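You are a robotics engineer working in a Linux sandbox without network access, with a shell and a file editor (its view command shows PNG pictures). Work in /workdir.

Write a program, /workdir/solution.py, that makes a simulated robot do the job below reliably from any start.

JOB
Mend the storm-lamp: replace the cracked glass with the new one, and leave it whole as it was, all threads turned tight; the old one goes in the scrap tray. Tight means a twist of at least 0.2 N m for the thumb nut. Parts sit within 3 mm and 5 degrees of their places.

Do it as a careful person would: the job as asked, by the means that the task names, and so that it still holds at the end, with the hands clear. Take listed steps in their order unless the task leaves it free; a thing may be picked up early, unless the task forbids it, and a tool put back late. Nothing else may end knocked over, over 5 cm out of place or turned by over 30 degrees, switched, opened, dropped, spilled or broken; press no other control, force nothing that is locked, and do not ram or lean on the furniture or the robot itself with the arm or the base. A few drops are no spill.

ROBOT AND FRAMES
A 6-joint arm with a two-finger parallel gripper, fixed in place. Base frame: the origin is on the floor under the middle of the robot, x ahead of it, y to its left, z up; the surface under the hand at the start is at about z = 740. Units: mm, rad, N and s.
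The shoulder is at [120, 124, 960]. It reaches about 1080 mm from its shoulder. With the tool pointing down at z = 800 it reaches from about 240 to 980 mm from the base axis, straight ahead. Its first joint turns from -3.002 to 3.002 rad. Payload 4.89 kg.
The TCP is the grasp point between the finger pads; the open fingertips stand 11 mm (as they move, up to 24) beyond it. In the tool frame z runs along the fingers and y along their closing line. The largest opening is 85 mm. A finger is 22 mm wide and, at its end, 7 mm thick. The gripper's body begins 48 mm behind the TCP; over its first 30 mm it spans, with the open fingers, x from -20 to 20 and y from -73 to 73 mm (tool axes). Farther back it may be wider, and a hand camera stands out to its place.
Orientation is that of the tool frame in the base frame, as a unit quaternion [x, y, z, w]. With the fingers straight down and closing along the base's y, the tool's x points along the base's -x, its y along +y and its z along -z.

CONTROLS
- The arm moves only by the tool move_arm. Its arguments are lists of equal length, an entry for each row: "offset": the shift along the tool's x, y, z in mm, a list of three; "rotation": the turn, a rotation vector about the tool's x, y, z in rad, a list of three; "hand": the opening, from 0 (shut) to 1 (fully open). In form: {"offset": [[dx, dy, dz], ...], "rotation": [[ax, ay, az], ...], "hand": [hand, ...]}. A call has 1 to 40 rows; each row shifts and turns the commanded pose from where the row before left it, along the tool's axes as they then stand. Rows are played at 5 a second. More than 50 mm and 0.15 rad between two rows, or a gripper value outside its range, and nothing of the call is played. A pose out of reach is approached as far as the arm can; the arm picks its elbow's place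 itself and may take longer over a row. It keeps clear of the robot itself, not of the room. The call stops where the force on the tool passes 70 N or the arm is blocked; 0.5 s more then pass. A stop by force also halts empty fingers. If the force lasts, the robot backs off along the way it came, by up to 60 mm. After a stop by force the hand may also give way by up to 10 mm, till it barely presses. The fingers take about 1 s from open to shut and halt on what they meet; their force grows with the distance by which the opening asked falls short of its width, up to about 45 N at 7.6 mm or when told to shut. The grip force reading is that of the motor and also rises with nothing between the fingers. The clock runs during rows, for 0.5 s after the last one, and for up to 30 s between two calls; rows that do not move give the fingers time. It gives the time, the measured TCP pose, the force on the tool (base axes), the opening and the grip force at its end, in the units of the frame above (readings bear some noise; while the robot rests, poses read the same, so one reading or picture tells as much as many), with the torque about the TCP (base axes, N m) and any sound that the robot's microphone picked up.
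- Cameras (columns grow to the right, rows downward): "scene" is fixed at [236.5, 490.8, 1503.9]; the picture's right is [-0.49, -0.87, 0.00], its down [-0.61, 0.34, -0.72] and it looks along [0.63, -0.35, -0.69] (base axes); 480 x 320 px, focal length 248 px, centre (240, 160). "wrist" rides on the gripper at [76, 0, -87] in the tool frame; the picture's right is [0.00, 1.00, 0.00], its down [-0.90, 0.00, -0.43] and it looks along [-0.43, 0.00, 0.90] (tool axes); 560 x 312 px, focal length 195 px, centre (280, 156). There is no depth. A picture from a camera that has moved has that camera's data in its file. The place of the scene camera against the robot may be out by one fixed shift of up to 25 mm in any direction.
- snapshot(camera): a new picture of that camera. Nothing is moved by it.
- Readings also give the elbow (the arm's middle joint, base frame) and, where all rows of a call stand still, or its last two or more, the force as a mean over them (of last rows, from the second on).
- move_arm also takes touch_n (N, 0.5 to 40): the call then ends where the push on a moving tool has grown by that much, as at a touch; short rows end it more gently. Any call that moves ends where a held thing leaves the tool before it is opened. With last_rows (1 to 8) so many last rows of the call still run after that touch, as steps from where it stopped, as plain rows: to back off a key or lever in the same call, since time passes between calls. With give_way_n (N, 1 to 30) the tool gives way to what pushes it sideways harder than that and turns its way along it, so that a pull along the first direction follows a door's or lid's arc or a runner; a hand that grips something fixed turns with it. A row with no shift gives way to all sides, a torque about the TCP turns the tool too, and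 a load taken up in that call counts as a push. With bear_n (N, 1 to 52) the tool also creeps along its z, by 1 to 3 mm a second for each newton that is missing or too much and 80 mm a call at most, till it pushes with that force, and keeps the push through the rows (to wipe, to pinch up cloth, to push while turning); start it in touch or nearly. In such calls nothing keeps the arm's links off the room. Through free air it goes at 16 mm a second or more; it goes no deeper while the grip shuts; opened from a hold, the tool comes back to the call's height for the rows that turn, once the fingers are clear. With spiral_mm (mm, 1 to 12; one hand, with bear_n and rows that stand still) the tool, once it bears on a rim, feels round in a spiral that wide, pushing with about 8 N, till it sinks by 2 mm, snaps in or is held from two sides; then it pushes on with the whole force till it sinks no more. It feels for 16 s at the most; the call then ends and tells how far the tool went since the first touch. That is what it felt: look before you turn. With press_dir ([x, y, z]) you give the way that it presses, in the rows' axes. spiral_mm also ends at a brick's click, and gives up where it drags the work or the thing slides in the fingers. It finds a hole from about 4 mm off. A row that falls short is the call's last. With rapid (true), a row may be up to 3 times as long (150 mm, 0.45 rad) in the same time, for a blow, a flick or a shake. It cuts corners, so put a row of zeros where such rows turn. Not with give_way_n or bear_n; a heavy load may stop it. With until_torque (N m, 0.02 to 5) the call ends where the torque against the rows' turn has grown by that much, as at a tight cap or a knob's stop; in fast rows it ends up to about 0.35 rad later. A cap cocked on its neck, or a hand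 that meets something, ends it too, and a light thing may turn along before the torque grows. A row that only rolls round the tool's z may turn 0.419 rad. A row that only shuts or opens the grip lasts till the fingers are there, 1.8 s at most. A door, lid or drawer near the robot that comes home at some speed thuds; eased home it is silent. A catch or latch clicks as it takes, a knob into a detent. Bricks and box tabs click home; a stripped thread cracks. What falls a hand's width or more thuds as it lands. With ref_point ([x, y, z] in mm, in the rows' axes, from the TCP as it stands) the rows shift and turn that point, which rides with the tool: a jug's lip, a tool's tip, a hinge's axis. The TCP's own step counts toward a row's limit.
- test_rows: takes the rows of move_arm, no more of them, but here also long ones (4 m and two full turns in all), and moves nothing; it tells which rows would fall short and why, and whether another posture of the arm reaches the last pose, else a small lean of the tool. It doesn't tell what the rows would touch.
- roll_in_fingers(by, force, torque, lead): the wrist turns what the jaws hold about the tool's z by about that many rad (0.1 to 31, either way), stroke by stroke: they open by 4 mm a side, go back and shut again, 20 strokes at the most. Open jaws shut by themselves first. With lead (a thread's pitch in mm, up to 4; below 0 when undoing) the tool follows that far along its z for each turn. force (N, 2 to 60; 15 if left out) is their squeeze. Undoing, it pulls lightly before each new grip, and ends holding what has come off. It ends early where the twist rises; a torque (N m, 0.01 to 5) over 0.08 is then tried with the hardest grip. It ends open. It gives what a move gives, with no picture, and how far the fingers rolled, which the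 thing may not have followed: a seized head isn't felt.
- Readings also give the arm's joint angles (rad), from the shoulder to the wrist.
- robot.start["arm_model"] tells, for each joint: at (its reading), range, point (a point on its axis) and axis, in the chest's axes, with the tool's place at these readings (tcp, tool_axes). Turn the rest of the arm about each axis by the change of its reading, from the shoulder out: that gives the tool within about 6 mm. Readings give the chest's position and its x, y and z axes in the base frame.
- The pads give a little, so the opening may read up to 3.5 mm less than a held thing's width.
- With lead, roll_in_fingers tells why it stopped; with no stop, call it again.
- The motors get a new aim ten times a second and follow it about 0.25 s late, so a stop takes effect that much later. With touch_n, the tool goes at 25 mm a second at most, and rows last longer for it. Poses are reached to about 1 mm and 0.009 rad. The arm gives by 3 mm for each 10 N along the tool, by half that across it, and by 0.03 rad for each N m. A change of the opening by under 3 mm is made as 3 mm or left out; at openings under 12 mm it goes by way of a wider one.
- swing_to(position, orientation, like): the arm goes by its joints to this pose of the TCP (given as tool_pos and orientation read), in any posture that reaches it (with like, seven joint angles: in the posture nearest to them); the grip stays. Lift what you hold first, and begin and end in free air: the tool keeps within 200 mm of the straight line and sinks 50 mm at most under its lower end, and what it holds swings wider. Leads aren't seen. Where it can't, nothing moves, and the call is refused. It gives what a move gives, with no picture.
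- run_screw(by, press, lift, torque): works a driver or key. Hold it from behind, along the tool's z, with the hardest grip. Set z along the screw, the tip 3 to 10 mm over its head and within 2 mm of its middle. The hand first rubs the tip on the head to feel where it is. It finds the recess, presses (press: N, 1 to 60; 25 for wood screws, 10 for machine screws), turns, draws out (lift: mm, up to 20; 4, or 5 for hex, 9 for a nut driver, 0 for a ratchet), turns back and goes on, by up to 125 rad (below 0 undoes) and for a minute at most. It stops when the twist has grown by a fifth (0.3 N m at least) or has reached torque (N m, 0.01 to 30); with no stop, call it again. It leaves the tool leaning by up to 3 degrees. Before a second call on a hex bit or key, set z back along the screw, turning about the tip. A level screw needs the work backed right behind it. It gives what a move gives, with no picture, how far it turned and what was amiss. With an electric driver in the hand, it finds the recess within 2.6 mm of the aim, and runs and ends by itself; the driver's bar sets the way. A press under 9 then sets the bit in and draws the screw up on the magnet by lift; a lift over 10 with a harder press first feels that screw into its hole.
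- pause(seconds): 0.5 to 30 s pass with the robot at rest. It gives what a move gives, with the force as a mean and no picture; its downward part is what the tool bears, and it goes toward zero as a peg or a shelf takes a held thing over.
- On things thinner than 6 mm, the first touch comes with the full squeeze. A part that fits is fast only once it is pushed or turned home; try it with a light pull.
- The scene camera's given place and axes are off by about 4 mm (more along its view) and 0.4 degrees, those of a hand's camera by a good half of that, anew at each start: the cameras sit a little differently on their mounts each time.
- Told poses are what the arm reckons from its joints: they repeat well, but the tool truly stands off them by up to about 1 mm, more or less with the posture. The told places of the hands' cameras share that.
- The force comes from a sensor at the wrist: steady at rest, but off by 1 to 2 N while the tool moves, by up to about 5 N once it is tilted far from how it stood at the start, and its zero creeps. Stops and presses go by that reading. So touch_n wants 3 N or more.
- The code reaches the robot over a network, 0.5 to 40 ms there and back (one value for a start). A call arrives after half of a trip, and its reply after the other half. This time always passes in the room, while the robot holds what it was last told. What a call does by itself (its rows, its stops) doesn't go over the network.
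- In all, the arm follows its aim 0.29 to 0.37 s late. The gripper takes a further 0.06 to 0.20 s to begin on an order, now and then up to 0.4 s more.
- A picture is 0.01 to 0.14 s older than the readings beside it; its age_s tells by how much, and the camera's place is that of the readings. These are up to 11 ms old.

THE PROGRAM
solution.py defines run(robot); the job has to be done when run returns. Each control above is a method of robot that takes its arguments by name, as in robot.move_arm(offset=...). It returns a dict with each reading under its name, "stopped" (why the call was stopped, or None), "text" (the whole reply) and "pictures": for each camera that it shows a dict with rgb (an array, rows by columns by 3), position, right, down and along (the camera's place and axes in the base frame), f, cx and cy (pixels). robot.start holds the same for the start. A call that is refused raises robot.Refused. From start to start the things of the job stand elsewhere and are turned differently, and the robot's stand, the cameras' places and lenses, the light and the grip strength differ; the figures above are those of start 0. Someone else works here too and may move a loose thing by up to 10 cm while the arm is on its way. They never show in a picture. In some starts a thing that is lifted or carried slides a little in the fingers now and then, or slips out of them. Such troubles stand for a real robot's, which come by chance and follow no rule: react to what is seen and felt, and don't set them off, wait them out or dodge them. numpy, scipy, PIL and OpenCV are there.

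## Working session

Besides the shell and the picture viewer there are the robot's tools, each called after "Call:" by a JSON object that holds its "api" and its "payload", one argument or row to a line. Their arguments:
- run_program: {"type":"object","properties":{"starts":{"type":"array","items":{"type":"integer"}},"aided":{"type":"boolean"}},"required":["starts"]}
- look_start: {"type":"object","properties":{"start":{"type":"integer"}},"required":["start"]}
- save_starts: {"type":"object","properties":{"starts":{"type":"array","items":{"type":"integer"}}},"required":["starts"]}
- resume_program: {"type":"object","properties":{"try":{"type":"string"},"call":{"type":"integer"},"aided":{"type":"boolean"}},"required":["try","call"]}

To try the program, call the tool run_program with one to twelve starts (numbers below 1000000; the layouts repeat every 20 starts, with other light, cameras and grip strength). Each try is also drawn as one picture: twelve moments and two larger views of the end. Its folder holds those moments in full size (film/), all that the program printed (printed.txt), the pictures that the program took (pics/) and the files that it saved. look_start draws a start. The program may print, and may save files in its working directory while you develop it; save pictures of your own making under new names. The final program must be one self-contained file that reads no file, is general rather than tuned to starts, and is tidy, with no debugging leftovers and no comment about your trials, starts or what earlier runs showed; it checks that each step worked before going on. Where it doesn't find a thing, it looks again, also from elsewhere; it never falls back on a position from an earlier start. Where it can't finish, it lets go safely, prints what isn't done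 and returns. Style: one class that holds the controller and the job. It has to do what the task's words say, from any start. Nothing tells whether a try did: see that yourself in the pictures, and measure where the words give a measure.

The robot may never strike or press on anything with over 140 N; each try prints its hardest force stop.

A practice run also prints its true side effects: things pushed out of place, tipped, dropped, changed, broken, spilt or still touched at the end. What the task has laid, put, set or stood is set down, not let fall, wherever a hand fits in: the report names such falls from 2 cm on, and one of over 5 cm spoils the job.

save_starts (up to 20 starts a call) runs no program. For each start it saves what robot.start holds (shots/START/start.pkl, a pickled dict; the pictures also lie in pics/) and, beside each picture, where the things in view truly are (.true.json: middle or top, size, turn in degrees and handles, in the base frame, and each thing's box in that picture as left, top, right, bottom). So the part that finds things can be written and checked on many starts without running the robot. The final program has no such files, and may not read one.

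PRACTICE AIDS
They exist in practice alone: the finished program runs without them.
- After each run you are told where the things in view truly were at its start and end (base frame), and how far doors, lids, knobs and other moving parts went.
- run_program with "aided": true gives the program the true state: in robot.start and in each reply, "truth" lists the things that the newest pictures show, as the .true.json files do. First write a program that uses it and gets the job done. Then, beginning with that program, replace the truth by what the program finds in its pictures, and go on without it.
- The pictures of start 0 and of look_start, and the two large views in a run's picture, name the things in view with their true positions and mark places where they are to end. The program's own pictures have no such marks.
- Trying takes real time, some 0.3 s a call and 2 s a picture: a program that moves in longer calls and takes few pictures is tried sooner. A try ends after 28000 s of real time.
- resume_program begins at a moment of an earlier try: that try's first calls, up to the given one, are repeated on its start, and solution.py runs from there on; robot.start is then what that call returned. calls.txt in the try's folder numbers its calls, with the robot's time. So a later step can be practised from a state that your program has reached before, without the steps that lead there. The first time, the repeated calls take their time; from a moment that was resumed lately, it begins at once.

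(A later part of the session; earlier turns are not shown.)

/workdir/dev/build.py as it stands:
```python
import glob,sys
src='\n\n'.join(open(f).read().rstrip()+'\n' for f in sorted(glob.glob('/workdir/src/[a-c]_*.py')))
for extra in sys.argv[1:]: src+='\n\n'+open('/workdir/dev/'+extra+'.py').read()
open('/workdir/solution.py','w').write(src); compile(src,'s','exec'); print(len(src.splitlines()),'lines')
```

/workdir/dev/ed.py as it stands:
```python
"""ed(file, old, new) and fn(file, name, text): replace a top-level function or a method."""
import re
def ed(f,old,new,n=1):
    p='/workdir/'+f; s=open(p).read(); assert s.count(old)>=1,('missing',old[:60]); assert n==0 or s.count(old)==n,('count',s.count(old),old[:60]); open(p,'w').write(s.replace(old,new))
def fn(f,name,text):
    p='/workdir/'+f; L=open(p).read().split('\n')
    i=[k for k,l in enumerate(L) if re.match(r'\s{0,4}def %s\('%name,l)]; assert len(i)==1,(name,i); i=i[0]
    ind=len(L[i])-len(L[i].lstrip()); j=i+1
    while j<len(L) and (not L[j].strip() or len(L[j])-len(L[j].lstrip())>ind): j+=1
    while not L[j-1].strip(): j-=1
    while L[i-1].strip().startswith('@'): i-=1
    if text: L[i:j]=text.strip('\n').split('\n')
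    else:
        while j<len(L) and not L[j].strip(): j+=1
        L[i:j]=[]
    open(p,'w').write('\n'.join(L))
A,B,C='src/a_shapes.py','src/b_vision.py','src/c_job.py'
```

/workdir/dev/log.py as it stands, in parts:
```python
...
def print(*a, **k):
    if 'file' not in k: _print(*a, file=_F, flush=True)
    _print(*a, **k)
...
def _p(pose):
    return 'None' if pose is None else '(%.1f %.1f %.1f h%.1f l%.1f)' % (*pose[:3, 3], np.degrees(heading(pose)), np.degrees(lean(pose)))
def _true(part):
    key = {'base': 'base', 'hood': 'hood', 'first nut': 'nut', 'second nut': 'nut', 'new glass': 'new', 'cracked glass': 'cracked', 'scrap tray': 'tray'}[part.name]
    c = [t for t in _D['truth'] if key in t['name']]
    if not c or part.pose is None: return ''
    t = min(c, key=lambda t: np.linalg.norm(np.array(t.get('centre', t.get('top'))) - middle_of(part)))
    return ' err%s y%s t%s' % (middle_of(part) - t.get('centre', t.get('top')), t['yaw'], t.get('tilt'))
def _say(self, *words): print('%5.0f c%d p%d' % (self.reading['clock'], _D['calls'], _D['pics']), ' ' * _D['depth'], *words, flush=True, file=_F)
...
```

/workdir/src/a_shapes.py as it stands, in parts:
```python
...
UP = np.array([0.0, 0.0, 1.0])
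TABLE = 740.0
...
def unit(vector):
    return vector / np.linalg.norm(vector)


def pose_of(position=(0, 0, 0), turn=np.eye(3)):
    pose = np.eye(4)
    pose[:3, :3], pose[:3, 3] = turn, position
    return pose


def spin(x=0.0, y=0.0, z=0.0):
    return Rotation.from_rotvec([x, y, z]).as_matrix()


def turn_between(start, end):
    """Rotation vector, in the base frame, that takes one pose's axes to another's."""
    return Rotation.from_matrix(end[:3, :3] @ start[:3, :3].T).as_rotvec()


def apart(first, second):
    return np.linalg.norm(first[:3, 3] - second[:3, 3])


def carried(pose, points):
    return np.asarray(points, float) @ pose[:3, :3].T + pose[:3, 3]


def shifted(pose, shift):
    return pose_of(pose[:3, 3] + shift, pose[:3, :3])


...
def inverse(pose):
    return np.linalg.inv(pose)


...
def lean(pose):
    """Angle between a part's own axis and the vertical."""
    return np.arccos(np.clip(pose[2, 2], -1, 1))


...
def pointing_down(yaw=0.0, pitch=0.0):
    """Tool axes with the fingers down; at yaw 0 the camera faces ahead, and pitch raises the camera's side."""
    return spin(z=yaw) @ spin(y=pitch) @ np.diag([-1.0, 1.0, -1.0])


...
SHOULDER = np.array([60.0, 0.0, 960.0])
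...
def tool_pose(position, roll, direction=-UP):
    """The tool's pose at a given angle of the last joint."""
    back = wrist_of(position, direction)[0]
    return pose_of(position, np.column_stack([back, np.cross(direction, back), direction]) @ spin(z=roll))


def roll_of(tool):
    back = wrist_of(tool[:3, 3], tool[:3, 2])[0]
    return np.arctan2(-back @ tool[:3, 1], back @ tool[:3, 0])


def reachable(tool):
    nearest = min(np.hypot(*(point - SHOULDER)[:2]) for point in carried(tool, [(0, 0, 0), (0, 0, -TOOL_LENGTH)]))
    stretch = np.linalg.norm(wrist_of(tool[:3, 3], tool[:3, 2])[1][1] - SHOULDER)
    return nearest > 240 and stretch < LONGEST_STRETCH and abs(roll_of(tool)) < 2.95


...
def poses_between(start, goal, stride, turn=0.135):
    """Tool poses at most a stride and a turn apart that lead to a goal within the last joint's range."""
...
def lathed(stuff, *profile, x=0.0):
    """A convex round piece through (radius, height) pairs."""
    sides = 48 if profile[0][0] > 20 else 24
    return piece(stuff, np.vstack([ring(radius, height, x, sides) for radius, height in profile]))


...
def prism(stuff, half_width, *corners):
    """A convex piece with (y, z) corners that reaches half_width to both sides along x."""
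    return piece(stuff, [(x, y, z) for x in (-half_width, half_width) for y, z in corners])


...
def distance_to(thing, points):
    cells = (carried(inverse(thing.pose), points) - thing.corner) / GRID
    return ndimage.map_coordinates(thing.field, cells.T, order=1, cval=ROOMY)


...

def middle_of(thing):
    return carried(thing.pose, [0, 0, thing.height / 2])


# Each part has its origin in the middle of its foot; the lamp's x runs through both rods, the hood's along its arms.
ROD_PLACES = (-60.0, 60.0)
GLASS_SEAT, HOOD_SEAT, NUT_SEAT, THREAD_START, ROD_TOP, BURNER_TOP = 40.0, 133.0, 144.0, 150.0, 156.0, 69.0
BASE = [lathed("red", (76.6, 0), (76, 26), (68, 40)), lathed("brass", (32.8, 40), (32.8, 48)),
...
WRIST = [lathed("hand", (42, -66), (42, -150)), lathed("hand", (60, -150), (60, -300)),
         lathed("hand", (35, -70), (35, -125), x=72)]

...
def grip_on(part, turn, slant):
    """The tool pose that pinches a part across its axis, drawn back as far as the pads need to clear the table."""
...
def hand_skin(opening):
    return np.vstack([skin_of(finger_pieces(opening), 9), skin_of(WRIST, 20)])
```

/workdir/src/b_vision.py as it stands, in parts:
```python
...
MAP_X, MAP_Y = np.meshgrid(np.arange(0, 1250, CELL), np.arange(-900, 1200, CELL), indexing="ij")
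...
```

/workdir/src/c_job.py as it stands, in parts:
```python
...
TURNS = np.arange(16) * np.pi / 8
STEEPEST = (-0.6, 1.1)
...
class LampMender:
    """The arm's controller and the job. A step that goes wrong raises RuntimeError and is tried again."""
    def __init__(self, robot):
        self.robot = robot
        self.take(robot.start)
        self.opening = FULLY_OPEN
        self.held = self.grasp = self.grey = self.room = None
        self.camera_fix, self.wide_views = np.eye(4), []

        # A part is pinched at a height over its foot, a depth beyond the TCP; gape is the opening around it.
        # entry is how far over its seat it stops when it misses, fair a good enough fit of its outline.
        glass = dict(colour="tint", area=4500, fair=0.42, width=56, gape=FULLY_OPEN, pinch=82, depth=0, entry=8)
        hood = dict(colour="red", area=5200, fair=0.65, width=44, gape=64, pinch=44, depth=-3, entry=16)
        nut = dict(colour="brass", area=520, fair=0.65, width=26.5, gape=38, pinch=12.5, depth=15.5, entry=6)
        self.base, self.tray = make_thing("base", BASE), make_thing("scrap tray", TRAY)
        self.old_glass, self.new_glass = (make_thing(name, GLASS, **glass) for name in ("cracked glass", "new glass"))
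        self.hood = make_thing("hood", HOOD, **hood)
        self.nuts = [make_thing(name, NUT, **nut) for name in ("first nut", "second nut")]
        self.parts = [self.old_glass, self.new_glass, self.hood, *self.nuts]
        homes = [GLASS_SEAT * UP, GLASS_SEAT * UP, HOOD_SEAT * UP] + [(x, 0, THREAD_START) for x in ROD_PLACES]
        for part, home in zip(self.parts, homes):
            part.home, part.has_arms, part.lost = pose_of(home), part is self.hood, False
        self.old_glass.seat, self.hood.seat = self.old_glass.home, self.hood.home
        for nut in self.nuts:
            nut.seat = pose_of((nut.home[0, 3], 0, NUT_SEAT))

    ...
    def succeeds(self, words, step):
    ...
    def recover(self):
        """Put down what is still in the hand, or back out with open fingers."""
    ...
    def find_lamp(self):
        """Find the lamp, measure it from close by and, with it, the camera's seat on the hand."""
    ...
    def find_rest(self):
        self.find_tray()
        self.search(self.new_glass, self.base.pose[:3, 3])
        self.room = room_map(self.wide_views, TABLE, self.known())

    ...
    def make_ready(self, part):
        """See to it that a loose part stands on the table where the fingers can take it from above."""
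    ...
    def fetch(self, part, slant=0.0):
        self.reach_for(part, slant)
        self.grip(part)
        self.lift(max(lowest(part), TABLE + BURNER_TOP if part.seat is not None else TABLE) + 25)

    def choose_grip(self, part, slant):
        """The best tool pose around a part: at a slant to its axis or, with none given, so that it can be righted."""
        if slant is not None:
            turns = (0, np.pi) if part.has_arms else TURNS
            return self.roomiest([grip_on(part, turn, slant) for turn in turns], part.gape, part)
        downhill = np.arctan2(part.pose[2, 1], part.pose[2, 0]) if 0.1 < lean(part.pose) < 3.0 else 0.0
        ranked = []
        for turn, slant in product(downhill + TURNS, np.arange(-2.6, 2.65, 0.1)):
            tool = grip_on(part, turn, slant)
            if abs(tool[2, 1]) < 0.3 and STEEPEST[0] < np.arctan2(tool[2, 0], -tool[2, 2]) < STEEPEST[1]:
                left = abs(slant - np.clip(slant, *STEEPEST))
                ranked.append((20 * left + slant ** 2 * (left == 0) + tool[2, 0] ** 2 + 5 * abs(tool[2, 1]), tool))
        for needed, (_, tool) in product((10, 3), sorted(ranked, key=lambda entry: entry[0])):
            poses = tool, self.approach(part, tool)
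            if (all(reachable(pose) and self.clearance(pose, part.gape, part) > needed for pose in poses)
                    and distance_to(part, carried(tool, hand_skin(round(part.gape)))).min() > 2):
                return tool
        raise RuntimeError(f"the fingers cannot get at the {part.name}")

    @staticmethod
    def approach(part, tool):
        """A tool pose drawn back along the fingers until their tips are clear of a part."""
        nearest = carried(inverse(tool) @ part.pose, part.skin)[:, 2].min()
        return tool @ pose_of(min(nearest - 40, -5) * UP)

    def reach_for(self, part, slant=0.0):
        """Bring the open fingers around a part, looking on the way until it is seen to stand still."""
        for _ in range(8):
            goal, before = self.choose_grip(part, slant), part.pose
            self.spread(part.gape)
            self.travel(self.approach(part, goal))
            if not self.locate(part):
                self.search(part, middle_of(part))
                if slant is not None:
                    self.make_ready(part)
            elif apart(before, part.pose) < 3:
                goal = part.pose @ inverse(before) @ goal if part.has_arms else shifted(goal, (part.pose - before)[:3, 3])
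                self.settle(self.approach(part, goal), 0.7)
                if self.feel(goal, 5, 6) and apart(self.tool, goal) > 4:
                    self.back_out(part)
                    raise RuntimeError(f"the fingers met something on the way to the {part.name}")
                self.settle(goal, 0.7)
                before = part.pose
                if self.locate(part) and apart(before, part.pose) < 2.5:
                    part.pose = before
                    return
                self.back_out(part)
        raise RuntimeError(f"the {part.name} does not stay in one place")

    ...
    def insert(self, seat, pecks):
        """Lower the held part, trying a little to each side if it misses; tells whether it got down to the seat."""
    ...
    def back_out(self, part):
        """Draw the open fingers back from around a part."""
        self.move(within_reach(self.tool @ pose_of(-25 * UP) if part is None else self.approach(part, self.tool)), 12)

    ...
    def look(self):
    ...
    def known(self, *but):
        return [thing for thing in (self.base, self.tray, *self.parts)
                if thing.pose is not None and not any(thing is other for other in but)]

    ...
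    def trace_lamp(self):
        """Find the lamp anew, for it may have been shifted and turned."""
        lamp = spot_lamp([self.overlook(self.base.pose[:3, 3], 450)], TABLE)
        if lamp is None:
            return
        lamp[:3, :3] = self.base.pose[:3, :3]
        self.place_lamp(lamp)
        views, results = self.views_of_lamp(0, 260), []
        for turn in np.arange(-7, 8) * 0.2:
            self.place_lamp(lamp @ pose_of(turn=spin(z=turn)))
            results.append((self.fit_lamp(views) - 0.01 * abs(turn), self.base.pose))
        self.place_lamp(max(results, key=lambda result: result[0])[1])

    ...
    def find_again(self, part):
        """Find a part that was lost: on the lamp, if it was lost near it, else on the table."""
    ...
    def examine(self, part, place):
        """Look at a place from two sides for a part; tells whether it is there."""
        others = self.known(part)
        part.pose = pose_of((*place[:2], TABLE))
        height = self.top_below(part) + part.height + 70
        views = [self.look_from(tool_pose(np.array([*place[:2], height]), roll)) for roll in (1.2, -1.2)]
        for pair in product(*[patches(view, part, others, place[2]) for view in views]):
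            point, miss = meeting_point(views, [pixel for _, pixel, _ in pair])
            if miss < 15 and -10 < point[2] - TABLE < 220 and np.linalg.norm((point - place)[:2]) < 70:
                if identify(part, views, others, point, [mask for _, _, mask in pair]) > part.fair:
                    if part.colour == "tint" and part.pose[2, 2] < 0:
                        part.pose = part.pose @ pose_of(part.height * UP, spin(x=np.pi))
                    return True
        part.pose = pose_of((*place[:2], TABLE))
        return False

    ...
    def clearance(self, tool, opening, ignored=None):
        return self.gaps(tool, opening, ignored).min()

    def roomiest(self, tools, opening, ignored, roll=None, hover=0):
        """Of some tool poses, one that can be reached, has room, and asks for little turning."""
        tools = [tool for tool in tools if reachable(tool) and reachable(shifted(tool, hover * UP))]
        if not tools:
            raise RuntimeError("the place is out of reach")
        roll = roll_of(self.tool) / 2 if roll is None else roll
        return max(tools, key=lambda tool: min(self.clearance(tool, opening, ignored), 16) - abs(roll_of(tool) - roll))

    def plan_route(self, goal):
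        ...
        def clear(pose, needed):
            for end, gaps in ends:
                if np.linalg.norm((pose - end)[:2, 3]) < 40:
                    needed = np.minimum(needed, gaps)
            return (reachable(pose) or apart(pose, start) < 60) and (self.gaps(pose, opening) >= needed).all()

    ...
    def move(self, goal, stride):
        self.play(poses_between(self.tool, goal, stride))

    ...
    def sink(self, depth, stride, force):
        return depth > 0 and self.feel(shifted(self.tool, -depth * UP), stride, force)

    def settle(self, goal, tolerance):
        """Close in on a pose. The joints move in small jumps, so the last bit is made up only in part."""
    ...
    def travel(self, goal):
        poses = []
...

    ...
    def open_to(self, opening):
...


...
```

```bash
cd /workdir && python - <<'E'
import sys; sys.path.insert(0,'dev')
from ed import *
ed(C,"np.arange(-7, 8) * 0.2","np.arange(-15, 16) * 0.1")
E
cat > dev/drop.py <<'E'
# ---- development: let parts fall on purpose, then recover
_rng = None
def _drop(self, part, tilt, height):
    self.fetch(part)
    spots = np.c_[MAP_X.ravel(), MAP_Y.ravel()]
    room = self.room.ravel() - part.radius
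    for thing in self.known(part):
        room = np.minimum(room, np.linalg.norm(spots - thing.pose[:2, 3], axis=1) - thing.radius - part.radius)
    fs = np.linalg.norm(spots - SHOULDER[:2], axis=1)
    spot = spots[(np.linalg.norm(spots - part.pose[:2, 3], axis=1) + 5 * np.maximum(_rng.uniform(70, 130) - room, 0) + 1000 * (abs(fs - 580) > 150)).argmin()]
    for _ in range(200):
        a = _rng.uniform(0, 6.28)
        tool = tool_pose(np.array([*spot, 900.]), _rng.uniform(-2, 2), spin(np.cos(a) * tilt, np.sin(a) * tilt, 0) @ -UP)
        tool[2, 3] += TABLE + height - carried(tool @ self.grasp, part.skin)[:, 2].min()
        if reachable(tool) and self.clearance(tool, part.gape) > 15: break
    self.travel(tool)
    self.open_to(part.gape); part.lost = True
    self.recover()
    _say(self, 'DROPPED', part.name, tilt, height)
def _again(self, part):
    def step():
        if part.lost: self.find_again(part)
        self.make_ready(part)
    ok = self.succeeds('right the ' + part.name, step)
    self.look()
    _say(self, 'RIGHTED' if ok else 'FAILED', part.name, _p(part.pose), _true(part))
    return ok
def _mend(self):
    global _rng
    _rng = np.random.default_rng(int(self.robot.start['pictures']['wrist']['rgb'].sum()) + SEED)
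    self.succeeds('lamp', self.find_lamp); self.succeeds('rest', self.find_rest)
    if WHAT == 'glass':
        part = self.new_glass
    else:
        for part in (self.nuts[:1] if WHAT == 'nut' else (*self.nuts, self.hood)):
            self.succeeds('off', partial(self.take_off, part))
    for n in range(TIMES):
        try:
            _drop(self, part, _rng.uniform(*TILT), _rng.uniform(*HEIGHT))
        except RuntimeError as e:
            print('drop failed', e); self.recover()
        if not _again(self, part): break
LampMender.mend = _mend
E
echo "WHAT,TIMES,TILT,HEIGHT,SEED='glass',3,(0.5,0.7),(10,35),0" > dev/cfg.py
python dev/build.py log drop cfg
```

```text
1509 lines
```

Call:
{"api": "run_program", "payload": {
  "starts": [0,6],
  "aided": true
}}

```text
start 0: the program ran to its end; ended at 131 s after 79 calls; force stops 0; side effects: none; picture: runs/015_start0/film.png
truly, at the start (base frame, mm): new glass middle [668.0, -60.0, 790.0], turned -167.0 degrees; storm-lamp hood middle [650.0, 210.0, 899.0], turned -90.0 degrees; thumb nut middle [650.0, 270.0, 893.0], turned -90.0 degrees; thumb nut middle [650.0, 150.0, 893.0], turned -90.0 degrees; cracked glass middle [650.0, 210.0, 830.0], turned -90.0 degrees; scrap tray top [671.0, 494.0, 744.0], turned -60.0 degrees; leaflet middle [880.0, -124.0, 873.0], turned -99.0 degrees; storm-lamp base middle [650.0, 210.0, 818.0], turned -90.0 degrees
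truly, at the end (base frame, mm): new glass middle [605.0, -81.0, 790.0], turned 56.0 degrees; storm-lamp hood middle [650.0, 210.0, 899.0], turned -90.0 degrees; thumb nut middle [650.0, 270.0, 893.0], turned -90.0 degrees; thumb nut middle [650.0, 150.0, 893.0], turned -90.0 degrees; cracked glass middle [650.0, 210.0, 830.0], turned -90.0 degrees; scrap tray top [671.0, 494.0, 744.0], turned -60.0 degrees; leaflet middle [880.0, -124.0, 873.0], turned -99.0 degrees; storm-lamp base middle [650.0, 210.0, 818.0], turned -90.0 degrees

start 6: the program ran to its end; ended at 124 s after 90 calls; force stops 0; side effects: none; picture: runs/015_start6/film.png
truly, at the start (base frame, mm): new glass middle [675.0, 223.0, 790.0], turned -95.0 degrees; storm-lamp hood middle [650.0, 410.0, 899.0], turned -90.0 degrees; thumb nut middle [650.0, 470.0, 893.0], turned -90.0 degrees; thumb nut middle [650.0, 350.0, 893.0], turned -90.0 degrees; cracked glass middle [650.0, 410.0, 830.0], turned -90.0 degrees; scrap tray top [691.0, 599.0, 744.0], turned -100.0 degrees; storm-lamp base middle [650.0, 410.0, 818.0], turned -90.0 degrees
truly, at the end (base frame, mm): new glass middle [658.0, 244.0, 768.0], turned 179.0 degrees; storm-lamp hood middle [650.0, 410.0, 899.0], turned -90.0 degrees; thumb nut middle [650.0, 470.0, 893.0], turned -90.0 degrees; thumb nut middle [650.0, 350.0, 893.0], turned -90.0 degrees; cracked glass middle [650.0, 410.0, 830.0], turned -90.0 degrees; scrap tray top [691.0, 599.0, 744.0], turned -100.0 degrees; storm-lamp base middle [650.0, 410.0, 818.0], turned -90.0 degrees; scrap tray middle [691.0, 599.0, 755.0], turned -100.0 degrees; leaflet middle [893.0, 33.0, 873.0], turned -88.0 degrees
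Setback (right the new glass): the fingers met something on the way to the new glass.
Setback (right the new glass): the fingers met something on the way to the new glass.
Setback (right the new glass): the fingers met something on the way to the new glass.
Setback (right the new glass): the fingers met something on the way to the new glass.
Setback (right the new glass): the fingers met something on the way to the new glass.
Setback (right the new glass): the fingers met something on the way to the new glass.
```

```bash
cd /workdir && tail -n +7 runs/015_start0/log.txt | cut -c1-200 | grep -v settle; echo; tail -n +7 runs/015_start6/log.txt | cut -c1-200 | grep -v settle | head -42
```

```text
   31 c17 p9   > search new glass
   31 c17 p9    route n4 top 1062 min -13.3 room
   44 c23 p12    examine new glass True at [669.2 -73.8 790. ] (667.4 -60.3 740.0 h67.2 l0.0) err[-0.6 -0.3 -0. ] y-167.0 t0 [0.25, 0.34, 0.25, 0.34, 0.74, 0.74, 0.75, 0.75, 0.74, 0.74]
   44 c23 p12  choose_grip new glass 0.0 (667.4 -60.3 822.0 h-157.8 l180.0) roll -0.71 in part (-0.0 0.0 82.0 h135.0 l180.0) 
   47 c25 p13  locate new glass True (667.0 -60.4 740.0 h70.5 l0.0) err[-1.  -0.4 -0. ] y-167.0 t0 [0.78]
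   50 c26 p13  feel False (667.2 -61.1 821.9 h-158.0 l179.7) F[0.4, -0.3, 0.2] 
   51 c28 p14  locate new glass True (667.3 -60.2 740.0 h75.5 l0.0) err[-0.7 -0.2 -0. ] y-167.0 t0 [0.59]
   53 c29 p14  grip new glass o55.9 g43.8 F[0.1, -0.5, 0.3] 
   59 c33 p14  > recover
   62 c35 p14  DROPPED new glass 0.5168464690297088 23.89467361988987
   62 c35 p14  > find_again new glass
   62 c35 p14   > search new glass
   72 c41 p17    examine new glass True at [707.9 -31.2 790. ] (696.7 -35.5 740.0 h136.5 l0.0) err[-0.3 -0.5 -0. ] y-163.0 t0 [0.27, 0.26, 0.26, 0.26, 0.75, 0.75, 0.75, 0.75, 0.77, 0.77]
   72 c42 p18  RIGHTED new glass (696.7 -35.5 740.0 h136.5 l0.0)  err[-0.3 -0.5 -0. ] y-163.0 t0
   72 c42 p18  choose_grip new glass 0.0 (696.7 -35.5 822.0 h-156.0 l180.0) roll -0.68 in part (-0.0 0.0 82.0 h67.5 l180.0) 
   75 c44 p19  locate new glass True (696.5 -35.3 740.0 h134.1 l0.0) err[-0.5 -0.3 -0. ] y-163.0 t0 [0.74]
   78 c45 p19  feel False (696.8 -35.3 822.2 h-156.0 l179.8) F[0.2, 0.2, 0.3] 
   78 c46 p20  locate new glass True (695.9 -35.5 740.0 h132.0 l0.0) err[-1.1 -0.5 -0. ] y-163.0 t0 [0.52]
   80 c47 p20  grip new glass o55.7 g42.9 F[0.0, 0.2, 0.5] 
   87 c51 p20  > recover
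   90 c53 p20  DROPPED new glass 0.5711342198990196 30.024410460042834
   90 c53 p20  > find_again new glass
   90 c53 p20   > search new glass
  100 c59 p23    examine new glass True at [648.6 -64.7 790. ] (635.8 -58.0 740.0 h137.8 l0.0) err[-0.2 -1.  -0. ] y146.0 t0 [0.25, 0.36, 0.25, 0.36, 0.74, 0.74, 0.74, 0.74, 0.75, 0.75]
  100 c60 p24  RIGHTED new glass (635.8 -58.0 740.0 h137.8 l0.0)  err[-0.2 -1.  -0. ] y146.0 t0
  100 c60 p24  choose_grip new glass 0.0 (635.8 -58.0 822.0 h-154.7 l180.0) roll -0.77 in part (-0.0 -0.0 82.0 h67.5 l180.0) 
  103 c62 p25  locate new glass True (635.5 -57.8 740.0 h137.1 l0.0) err[-0.5 -0.8 -0. ] y146.0 t0 [0.75]
  107 c64 p25  feel False (635.7 -57.7 822.9 h-154.7 l179.7) F[0.0, -0.2, 0.1] 
  107 c65 p26  locate new glass True (635.6 -58.0 740.0 h136.8 l0.0) err[-0.4 -1.  -0. ] y146.0 t0 [0.66]
  109 c66 p26  grip new glass o55.7 g43.9 F[-0.2, 0.0, 0.2] 
  116 c70 p26  > recover
  119 c72 p26  DROPPED new glass 0.5597600991396099 16.62443701360431
  119 c72 p26  > find_again new glass
  119 c72 p26   > search new glass
  130 c78 p29    examine new glass True at [612.3 -93.3 790. ] (604.2 -82.0 740.0 h-1.6 l0.0) err[-0.8 -1.  -0. ] y56.0 t0 [0.25, 0.36, 0.25, 0.37, 0.73, 0.74, 0.74, 0.74, 0.75, 0.75]
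  130 c79 p30  RIGHTED new glass (604.2 -82.0 740.0 h-1.6 l0.0)  err[-0.8 -1.  -0. ] y56.0 t0
  130 c79 p30  end cpu 8 fix (1.2 -1.7 3.2 h-0.1 l0.2)

   29 c17 p9   > search new glass
   42 c23 p12    examine new glass True at [677.7 211.3 790. ] (674.7 223.5 740.0 h169.6 l0.0) err[-0.3  0.5 -0. ] y-95.0 t0 [0.26, 0.26, 0.26, 0.26, 0.81, 0.82, 0.82, 0.82, 0.81, 0.81]
   42 c23 p12  choose_grip new glass 0.0 (674.7 223.5 822.0 h-145.4 l180.0) roll -0.46 in part (0.0 0.0 82.0 h45.0 l180.0) 
   45 c25 p13  locate new glass True (674.2 223.5 740.0 h170.0 l0.0) err[-0.8  0.5 -0. ] y-95.0 t0 [0.83]
   51 c29 p13  feel False (674.2 223.6 821.2 h-145.6 l179.4) F[-0.2, 0.4, -0.4] 
   52 c31 p14  locate new glass True (674.2 223.7 740.0 h173.7 l0.0) err[-0.8  0.7 -0. ] y-95.0 t0 [0.79]
   55 c32 p14  grip new glass o54.8 g38.0 F[-0.4, 0.5, -0.4] 
   61 c36 p14  > recover
   64 c38 p14  DROPPED new glass 0.6981572928055804 10.173386948584014
   64 c38 p14  > find_again new glass
   64 c38 p14   > search new glass
   74 c45 p17    examine new glass True at [657.3 247.  790. ] (656.6 194.0 767.1 h178.5 l90.0) err[-0.3 -0.  -0.9] y179.0 t90 [0.34, 0.34, 0.34, 0.35, 0.6, 0.61, 0.6, 0.6, 0.26, 0.23]
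   74 c45 p17  choose_grip new glass None (658.3 276.0 767.1 h-91.2 l176.0) roll -1.30 in part (0.0 0.0 82.0 h178.6 l94.1) 
   76 c47 p18  locate new glass True (656.0 194.1 767.1 h178.4 l90.0) err[-0.8  0.  -0.9] y179.0 t90 [0.61]
   81 c51 p18  feel True (657.2 279.7 822.6 h-90.7 l176.2) F[-0.3, 0.1, 1.2] 
Setback (right the new glass): the fingers met something on the way to the new glass.
   82 c52 p18  > recover
   85 c54 p18  choose_grip new glass None (658.0 276.0 767.1 h-91.4 l176.0) roll -1.29 in part (0.0 0.0 82.0 h178.6 l94.1) 
   86 c56 p19  locate new glass True (656.0 194.0 767.1 h178.4 l90.0) err[-0.8  0.  -0.9] y179.0 t90 [0.55]
   88 c57 p19  feel True (658.2 280.2 822.3 h-91.6 l176.4) F[-0.7, 0.2, 0.7] 
Setback (right the new glass): the fingers met something on the way to the new glass.
   89 c58 p19  > recover
   92 c60 p19  choose_grip new glass None (658.0 276.0 767.1 h-91.4 l176.0) roll -1.29 in part (-0.0 -0.0 82.0 h178.6 l94.1) 
   93 c62 p20  locate new glass True (655.9 194.2 767.1 h178.3 l90.0) err[-0.8  0.2 -0.9] y179.0 t90 [0.59]
   97 c65 p20  feel True (657.8 280.4 822.2 h-91.2 l176.4) F[-1.0, 0.1, 0.3] 
Setback (right the new glass): the fingers met something on the way to the new glass.
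   98 c66 p20  > recover
  101 c68 p20  choose_grip new glass None (658.0 276.1 767.1 h-91.4 l176.0) roll -1.29 in part (0.0 -0.0 82.0 h178.6 l94.1) 
  102 c70 p21  locate new glass True (655.8 193.7 767.1 h178.3 l90.0) err[-0.9 -0.3 -0.9] y179.0 t90 [0.61]
  103 c71 p21  feel True (658.0 280.4 823.0 h-91.7 l176.0) F[-0.7, -0.1, 0.1] 
Setback (right the new glass): the fingers met something on the way to the new glass.
  104 c72 p21  > recover
  107 c74 p21  choose_grip new glass None (657.9 275.7 767.1 h-91.5 l176.0) roll -1.29 in part (0.0 0.0 82.0 h178.6 l94.1) 
  108 c76 p22  locate new glass True (655.9 194.0 767.1 h178.5 l90.0) err[-1.   0.  -0.9] y179.0 t90 [0.58]
  113 c80 p22  feel True (658.2 280.1 822.9 h-91.2 l175.9) F[-0.7, -0.3, 0.4] 
Setback (right the new glass): the fingers met something on the way to the new glass.
  114 c81 p22  > recover
  117 c83 p22  choose_grip new glass None (657.7 276.0 767.1 h-91.3 l176.0) roll -1.29 in part (0.0 0.0 82.0 h178.6 l94.1) 
  118 c85 p23  locate new glass True (655.9 194.0 767.1 h178.3 l90.0) err[-0.9 -0.  -0.9] y179.0 t90 [0.61]
  120 c86 p23  feel True (657.9 279.5 822.6 h-91.3 l176.2) F[-0.6, -0.2, 0.9] 
Setback (right the new glass): the fingers met something on the way to the new glass.
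  121 c87 p23  > recover
```

View /workdir/runs/015_start6/film.png

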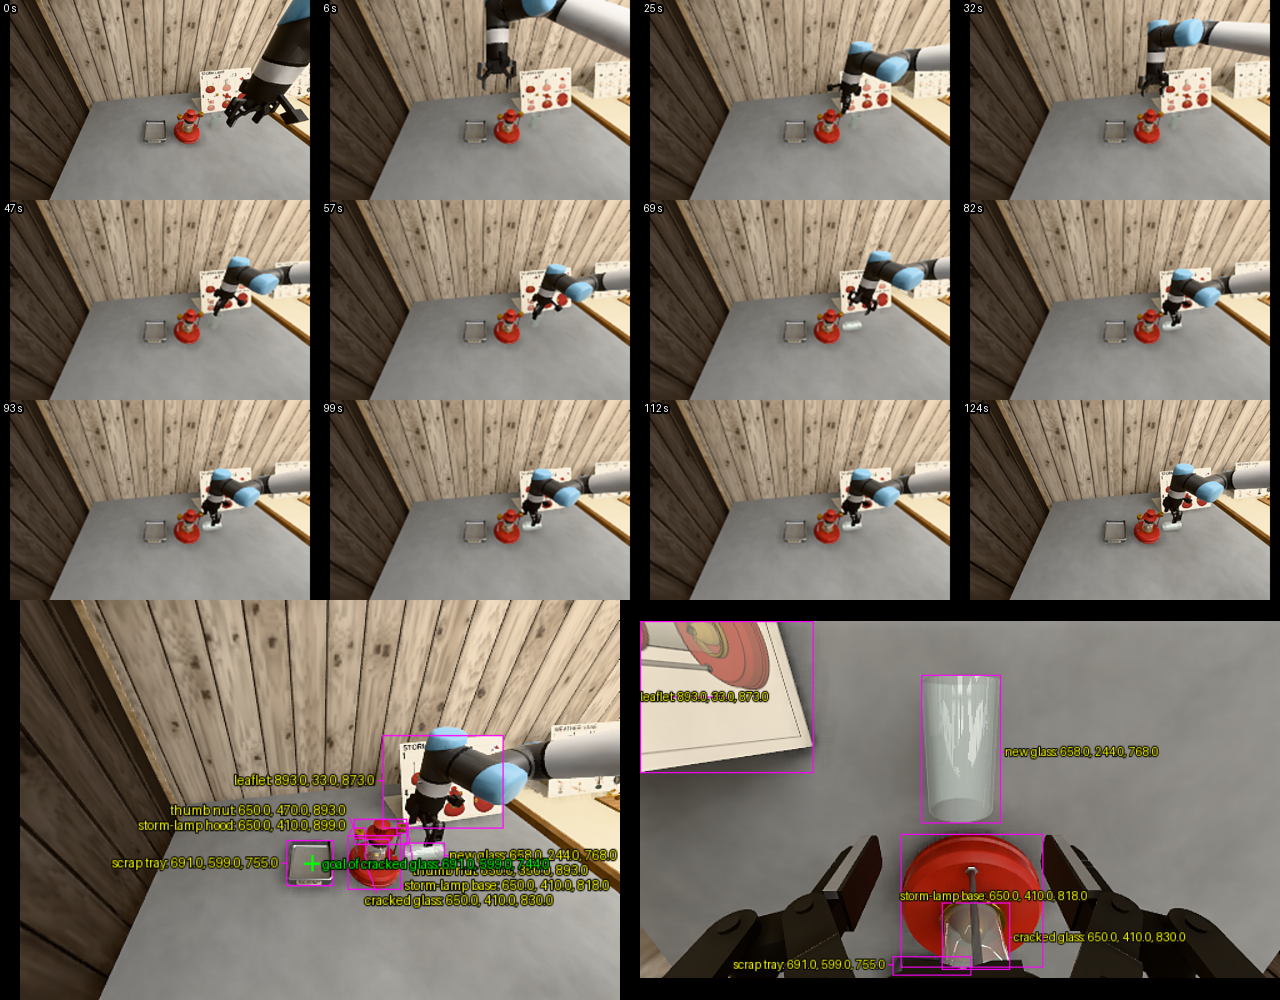

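```bash
cd /workdir && cat > dev/probe.py <<'E'
def _mend(self):
    self.find_lamp(); self.find_rest()
    self.open_to(20.0)
    nut = max(self.nuts, key=lambda n: n.pose[1, 3]); c = nut.pose[:3, 3]
    out = unit((c - self.base.pose[:3, 3]) * (1, 1, 0))
    for deg in (180, 135, 90, 45, 0, -45, -90, -135):
        res = []
        for d in (38, 46, 54, 62, 72, 85, 100, 120):
            pos = c + out * (13.1 + d); pos[2] = 900
            yaw = np.arctan2(-out[1], -out[0]) - np.radians(deg)
            tool = pose_of(pos, pointing_down(yaw + np.pi))
            if not reachable(tool): tool = pose_of(pos, pointing_down(yaw + np.pi + 0.25)); 
            if not reachable(tool): tool = pose_of(pos, pointing_down(yaw + np.pi - 0.25)); 
            self.move(shifted(self.tool, (930 - self.tool[2, 3]) * UP), 30)
            self.move(shifted(tool, 30 * UP), 30); self.move(shifted(tool, -20 * UP), 30); self.settle(shifted(tool, -20 * UP), 1)
            hit = self.sink(100, 4, 4)
            loc = carried(inverse(self.tool), c + out * 13.1 + 18 * UP)
            res.append('%s%s' % ('HIT' if hit else 'free', loc.round(0)))
            if not hit: break
        _say(self, 'probe', deg, *res)
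    self.move(shifted(self.tool, (960 - self.tool[2, 3]) * UP), 30)
LampMender.mend = _mend
E
python dev/build.py log probe
```

```text
1485 lines
```

Call:
{"api": "run_program", "payload": {
  "starts": [0],
  "aided": true
}}

```text
start 0: the program crashed; ended at 53 s after 27 calls; force stops 1, the hardest at 70 N; side effects: storm base tipped; storm base was pushed out of place; storm hood is still touched; picture: runs/016_start0/film.png
truly, at the start (base frame, mm): new glass middle [668.0, -60.0, 790.0], turned -167.0 degrees; storm-lamp hood middle [650.0, 210.0, 899.0], turned -90.0 degrees; thumb nut middle [650.0, 270.0, 893.0], turned -90.0 degrees; thumb nut middle [650.0, 150.0, 893.0], turned -90.0 degrees; cracked glass middle [650.0, 210.0, 830.0], turned -90.0 degrees; scrap tray top [671.0, 494.0, 744.0], turned -60.0 degrees; leaflet middle [880.0, -124.0, 873.0], turned -99.0 degrees; storm-lamp base middle [650.0, 210.0, 818.0], turned -90.0 degrees
truly, at the end (base frame, mm): new glass middle [668.0, -60.0, 790.0], turned -167.0 degrees; storm-lamp hood middle [627.0, 335.0, 905.0], turned -91.0 degrees; thumb nut middle [628.0, 376.0, 861.0], turned -91.0 degrees; thumb nut middle [627.0, 287.0, 941.0], turned -91.0 degrees; cracked glass middle [636.0, 291.0, 854.0], turned -91.0 degrees; scrap tray top [671.0, 494.0, 744.0], turned -60.0 degrees; storm-lamp base middle [638.0, 282.0, 846.0], turned -91.0 degrees; scrap tray middle [671.0, 494.0, 755.0], turned -60.0 degrees
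Traceback (most recent call last):
  File "solution.py", line 1461, in run
    m.mend(); _say(m, 'end cpu %.0f' % (_time.process_time() - t), 'fix', _p(m.camera_fix))
    ~~~~~~^^
  File "solution.py", line 1478, in _mend
    self.move(shifted(tool, 30 * UP), 30); self.move(shifted(tool, -20 * UP), 30); self.settle(shifted(tool, -20 * UP), 1)
                                           ~~~~~~~~~^^^^^^^^^^^^^^^^^^^^^^^^^^^^^
  File "solution.py", line 1331, in move
    self.play(poses_between(self.tool, goal, stride))
    ~~~~~~~~~^^^^^^^^^^^^^^^^^^^^^^^^^^^^^^^^^^^^^^^^
  File "solution.py", line 1328, in play
    return self.rows([step[:3, 3] for step in steps], [turn_between(np.eye(4), step) for step in steps], **options)
           ~~~~~~~~~^^^^^^^^^^^^^^^^^^^^^^^^^^^^^^^^^^^^^^^^^^^^^^^^^^^^^^^^^^^^^^^^^^^^^^^^^^^^^^^^^^^^^^^^^^^^^^^
  File "solution.py", line 1323, in rows
    raise RuntimeError(stopped)
RuntimeError: stopped in row 2: the force on the tool passed its limit at 70 N (the readings are from after the stop); the commanded pose is now the measured one
```

```bash
cd /workdir && grep probe runs/016_start0/log.txt
```

```text
(no output)
```

```bash
cd /workdir && python - <<'E'
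import sys; sys.path.insert(0,'dev')
from ed import *
ed('dev/probe.py','''            self.move(shifted(self.tool, (930 - self.tool[2, 3]) * UP), 30)
            self.move(shifted(tool, 30 * UP), 30); self.move''','''            self.move(shifted(self.tool, (960 - self.tool[2, 3]) * UP), 30)
            self.travel(shifted(tool, 60 * UP)); self.move''')
ed('dev/probe.py','(38, 46, 54, 62, 72, 85, 100, 120)','(46, 54, 62, 72, 85, 100, 120)')
ed('dev/probe.py','self.move(shifted(tool, -20 * UP), 30); self.settle(shifted(tool, -20 * UP), 1)','self.move(tool, 30); self.settle(tool, 1)')
ed('dev/probe.py','self.sink(100, 4, 4)','self.sink(120, 4, 4)')
E
python dev/build.py log probe
```

```text
1485 lines
```

Call:
{"api": "run_program", "payload": {
  "starts": [0],
  "aided": true
}}

```text
start 0: the program ran to its end; ended at 261 s after 111 calls; force stops 0; side effects: none; picture: runs/017_start0/film.png
truly, at the start (base frame, mm): new glass middle [668.0, -60.0, 790.0], turned -167.0 degrees; storm-lamp hood middle [650.0, 210.0, 899.0], turned -90.0 degrees; thumb nut middle [650.0, 270.0, 893.0], turned -90.0 degrees; thumb nut middle [650.0, 150.0, 893.0], turned -90.0 degrees; cracked glass middle [650.0, 210.0, 830.0], turned -90.0 degrees; scrap tray top [671.0, 494.0, 744.0], turned -60.0 degrees; leaflet middle [880.0, -124.0, 873.0], turned -99.0 degrees; storm-lamp base middle [650.0, 210.0, 818.0], turned -90.0 degrees
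truly, at the end (base frame, mm): new glass middle [668.0, -60.0, 790.0], turned -167.0 degrees; storm-lamp hood middle [650.0, 210.0, 899.0], turned -90.0 degrees; thumb nut middle [650.0, 270.0, 893.0], turned -90.0 degrees; thumb nut middle [650.0, 150.0, 893.0], turned -90.0 degrees; cracked glass middle [650.0, 210.0, 830.0], turned -90.0 degrees; scrap tray top [671.0, 494.0, 744.0], turned -60.0 degrees; storm-lamp base middle [650.0, 210.0, 818.0], turned -90.0 degrees; scrap tray middle [671.0, 494.0, 755.0], turned -60.0 degrees
```

```bash
cd /workdir && grep probe runs/017_start0/log.txt
```

```text
   80 c37 p12  probe 180 HIT[-46.  -0. -84.] HIT[-54.  -0. -85.] free[ -62.   -1. -122.]
   92 c41 p12  probe 135 free[ -33.  -32. -122.]
  124 c57 p12  probe 90 HIT[ -0. -47. -36.] HIT[  1. -55. -47.] HIT[ -0. -62. -61.] free[   1.  -72. -121.]
  136 c61 p12  probe 45 free[  32.  -33. -122.]
  194 c85 p12  probe 0 HIT[ 46.   0. -90.] HIT[ 54.   0. -86.] HIT[ 62.  -0. -83.] HIT[ 72.   1. -83.] HIT[ 85.  -1. -83.] free[ 100.    0. -122.]
  206 c89 p12  probe -45 free[  32.   33. -122.]
  239 c105 p12  probe -90 HIT[ -0.  47. -35.] HIT[  0.  55. -47.] HIT[ -0.  62. -61.] free[   0.   72. -122.]
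  259 c110 p12  probe -135 free[ -33.   33. -122.]
```

```bash
cd /workdir && cat > /tmp/e.py <<'E'
import sys; sys.path.insert(0,'dev')
from ed import *
ed(A,'''         lathed("hand", (35, -70), (35, -125), x=72)]''','''         lathed("hand", (33, -76), (33, -125), x=70), prism("hand", 62, *product((-26, 26), (-80, -150)))]''')
ed(A,'''def middle_of(thing):
    return carried(thing.pose, [0, 0, thing.height / 2])
''','''def middle_of(thing):
    return carried(thing.pose, [0, 0, thing.height / 2])


def end_for_end(thing):
    return thing.pose @ pose_of(thing.height * UP, spin(x=np.pi))
''')
ed(C,'part.pose = part.pose @ pose_of(part.height * UP, spin(x=np.pi))','part.pose = end_for_end(part)')
fn(C,'choose_grip','''
    def choose_grip(self, part, slant):
        """The best tool pose around a part: at a slant to its axis or, with none given, so that it can be righted."""
        if slant is not None:
            turns = (0, np.pi) if part.has_arms else TURNS
            return self.roomiest([grip_on(part, turn, slant) for turn in turns], part.gape, part)
        ranked = []
        for pose in (end_for_end(part), part.pose) if part.colour == "tint" else (part.pose,):
            part.pose = pose
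            downhill = np.arctan2(pose[2, 1], pose[2, 0]) if 0.1 < lean(pose) < 3.0 else 0.0
            for turn, slant in product(downhill + TURNS, np.arange(-2.6, 2.65, 0.1)):
                tool = grip_on(part, turn, slant)
                if abs(tool[2, 1]) < 0.3 and STEEPEST[0] < np.arctan2(tool[2, 0], -tool[2, 2]) < STEEPEST[1]:
                    left = abs(slant - np.clip(slant, *STEEPEST))
                    cost = 20 * left + slant ** 2 * (left == 0) + tool[2, 0] ** 2 + 5 * abs(tool[2, 1])
                    ranked.append((cost + self.distrust(tool), tool, pose))
        for needed, (_, tool, part.pose) in product((10, 3), sorted(ranked, key=lambda entry: entry[0])):
            poses = poses_between(self.approach(part, tool), tool, 20)
            if (all(reachable(pose) and self.clearance(pose, part.gape, part) > needed for pose in poses)
                    and distance_to(part, carried(tool, hand_skin(round(part.gape)))).min() > 2):
                return tool
        raise RuntimeError(f"the fingers cannot get at the {part.name}")

    def distrust(self, tool):
        """A cost for a grip that is like one which has failed."""
        return 15 * sum(apart(tool, other) < 20 and np.linalg.norm(turn_between(tool, other)) < 0.6
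                        for other in self.failed_grips)
''')
ed(C,'''        return max(tools, key=lambda tool: min(self.clearance(tool, opening, ignored), 16) - abs(roll_of(tool) - roll))''',
'''        return max(tools, key=lambda tool: min(self.clearance(tool, opening, ignored), 16)
                   - abs(roll_of(tool) - roll) - self.distrust(tool))''')
ed(C,'''                    self.back_out(part)
                    raise RuntimeError(f"the fingers met''','''                    self.failed_grips.append(goal)
                    self.back_out(part)
                    raise RuntimeError(f"the fingers met''')
ed(C,'''            self.open_to(part.gape)
            raise RuntimeError(f"the fingers missed the {part.name}")
''','''            self.failed_grips.append(self.tool)
            self.open_to(part.gape)
            raise RuntimeError(f"the fingers missed the {part.name}")
        self.failed_grips.clear()
''')
ed(C,"self.camera_fix, self.wide_views = np.eye(4), []","self.camera_fix, self.wide_views, self.failed_grips = np.eye(4), [], []")
E
python /tmp/e.py; echo "WHAT,TIMES,TILT,HEIGHT,SEED='glass',3,(0.7,0.9),(8,30),0" > dev/cfg.py
python dev/build.py log drop cfg
```

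```text
1525 lines
```

Call:
{"api": "run_program", "payload": {
  "starts": [0,6,3],
  "aided": true
}}

```text
start 0: the program ran to its end; ended at 159 s after 94 calls; force stops 0; side effects: none; picture: runs/018_start0/film.png
truly, at the start (base frame, mm): new glass middle [668.0, -60.0, 790.0], turned -167.0 degrees; storm-lamp hood middle [650.0, 210.0, 899.0], turned -90.0 degrees; thumb nut middle [650.0, 270.0, 893.0], turned -90.0 degrees; thumb nut middle [650.0, 150.0, 893.0], turned -90.0 degrees; cracked glass middle [650.0, 210.0, 830.0], turned -90.0 degrees; scrap tray top [671.0, 494.0, 744.0], turned -60.0 degrees; leaflet middle [880.0, -124.0, 873.0], turned -99.0 degrees; storm-lamp base middle [650.0, 210.0, 818.0], turned -90.0 degrees
truly, at the end (base frame, mm): new glass middle [576.0, -91.0, 790.0], turned 18.0 degrees; storm-lamp hood middle [650.0, 210.0, 899.0], turned -90.0 degrees; thumb nut middle [650.0, 270.0, 893.0], turned -90.0 degrees; thumb nut middle [650.0, 150.0, 893.0], turned -90.0 degrees; cracked glass middle [650.0, 210.0, 830.0], turned -90.0 degrees; scrap tray top [671.0, 494.0, 744.0], turned -60.0 degrees; leaflet middle [880.0, -124.0, 873.0], turned -99.0 degrees; storm-lamp base middle [650.0, 210.0, 818.0], turned -90.0 degrees

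start 6: the program ran to its end; ended at 223 s after 130 calls; force stops 0; side effects: none; picture: runs/018_start6/film.png
truly, at the start (base frame, mm): new glass middle [675.0, 223.0, 790.0], turned -95.0 degrees; storm-lamp hood middle [650.0, 410.0, 899.0], turned -90.0 degrees; thumb nut middle [650.0, 470.0, 893.0], turned -90.0 degrees; thumb nut middle [650.0, 350.0, 893.0], turned -90.0 degrees; cracked glass middle [650.0, 410.0, 830.0], turned -90.0 degrees; scrap tray top [691.0, 599.0, 744.0], turned -100.0 degrees; storm-lamp base middle [650.0, 410.0, 818.0], turned -90.0 degrees
truly, at the end (base frame, mm): new glass middle [550.0, 146.0, 790.0], turned -34.0 degrees; storm-lamp hood middle [650.0, 410.0, 899.0], turned -90.0 degrees; thumb nut middle [650.0, 470.0, 893.0], turned -90.0 degrees; thumb nut middle [650.0, 350.0, 893.0], turned -90.0 degrees; cracked glass middle [650.0, 410.0, 830.0], turned -90.0 degrees; scrap tray top [691.0, 599.0, 744.0], turned -100.0 degrees; storm-lamp base middle [650.0, 410.0, 818.0], turned -90.0 degrees; leaflet middle [893.0, 33.0, 873.0], turned -88.0 degrees; scrap tray middle [691.0, 599.0, 755.0], turned -100.0 degrees

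start 3: the program ran to its end; ended at 215 s after 125 calls; force stops 0; side effects: none; picture: runs/018_start3/film.png
truly, at the start (base frame, mm): new glass middle [615.0, 102.0, 790.0], turned -9.0 degrees; storm-lamp hood middle [600.0, 260.0, 899.0], turned -90.0 degrees; thumb nut middle [600.0, 320.0, 893.0], turned -90.0 degrees; thumb nut middle [600.0, 200.0, 893.0], turned -90.0 degrees; cracked glass middle [600.0, 260.0, 830.0], turned -90.0 degrees; scrap tray top [580.0, 545.0, 744.0], turned -60.0 degrees
truly, at the end (base frame, mm): new glass middle [638.0, 32.0, 790.0], turned 165.0 degrees; storm-lamp hood middle [600.0, 260.0, 899.0], turned -90.0 degrees; thumb nut middle [600.0, 320.0, 893.0], turned -90.0 degrees; thumb nut middle [600.0, 200.0, 893.0], turned -90.0 degrees; cracked glass middle [600.0, 260.0, 830.0], turned -90.0 degrees; scrap tray top [580.0, 545.0, 744.0], turned -60.0 degrees; leaflet middle [852.0, 2.0, 873.0], turned -82.0 degrees; storm-lamp base middle [600.0, 260.0, 818.0], turned -90.0 degrees
Setback (right the new glass): the new glass is nowhere in sight.
```

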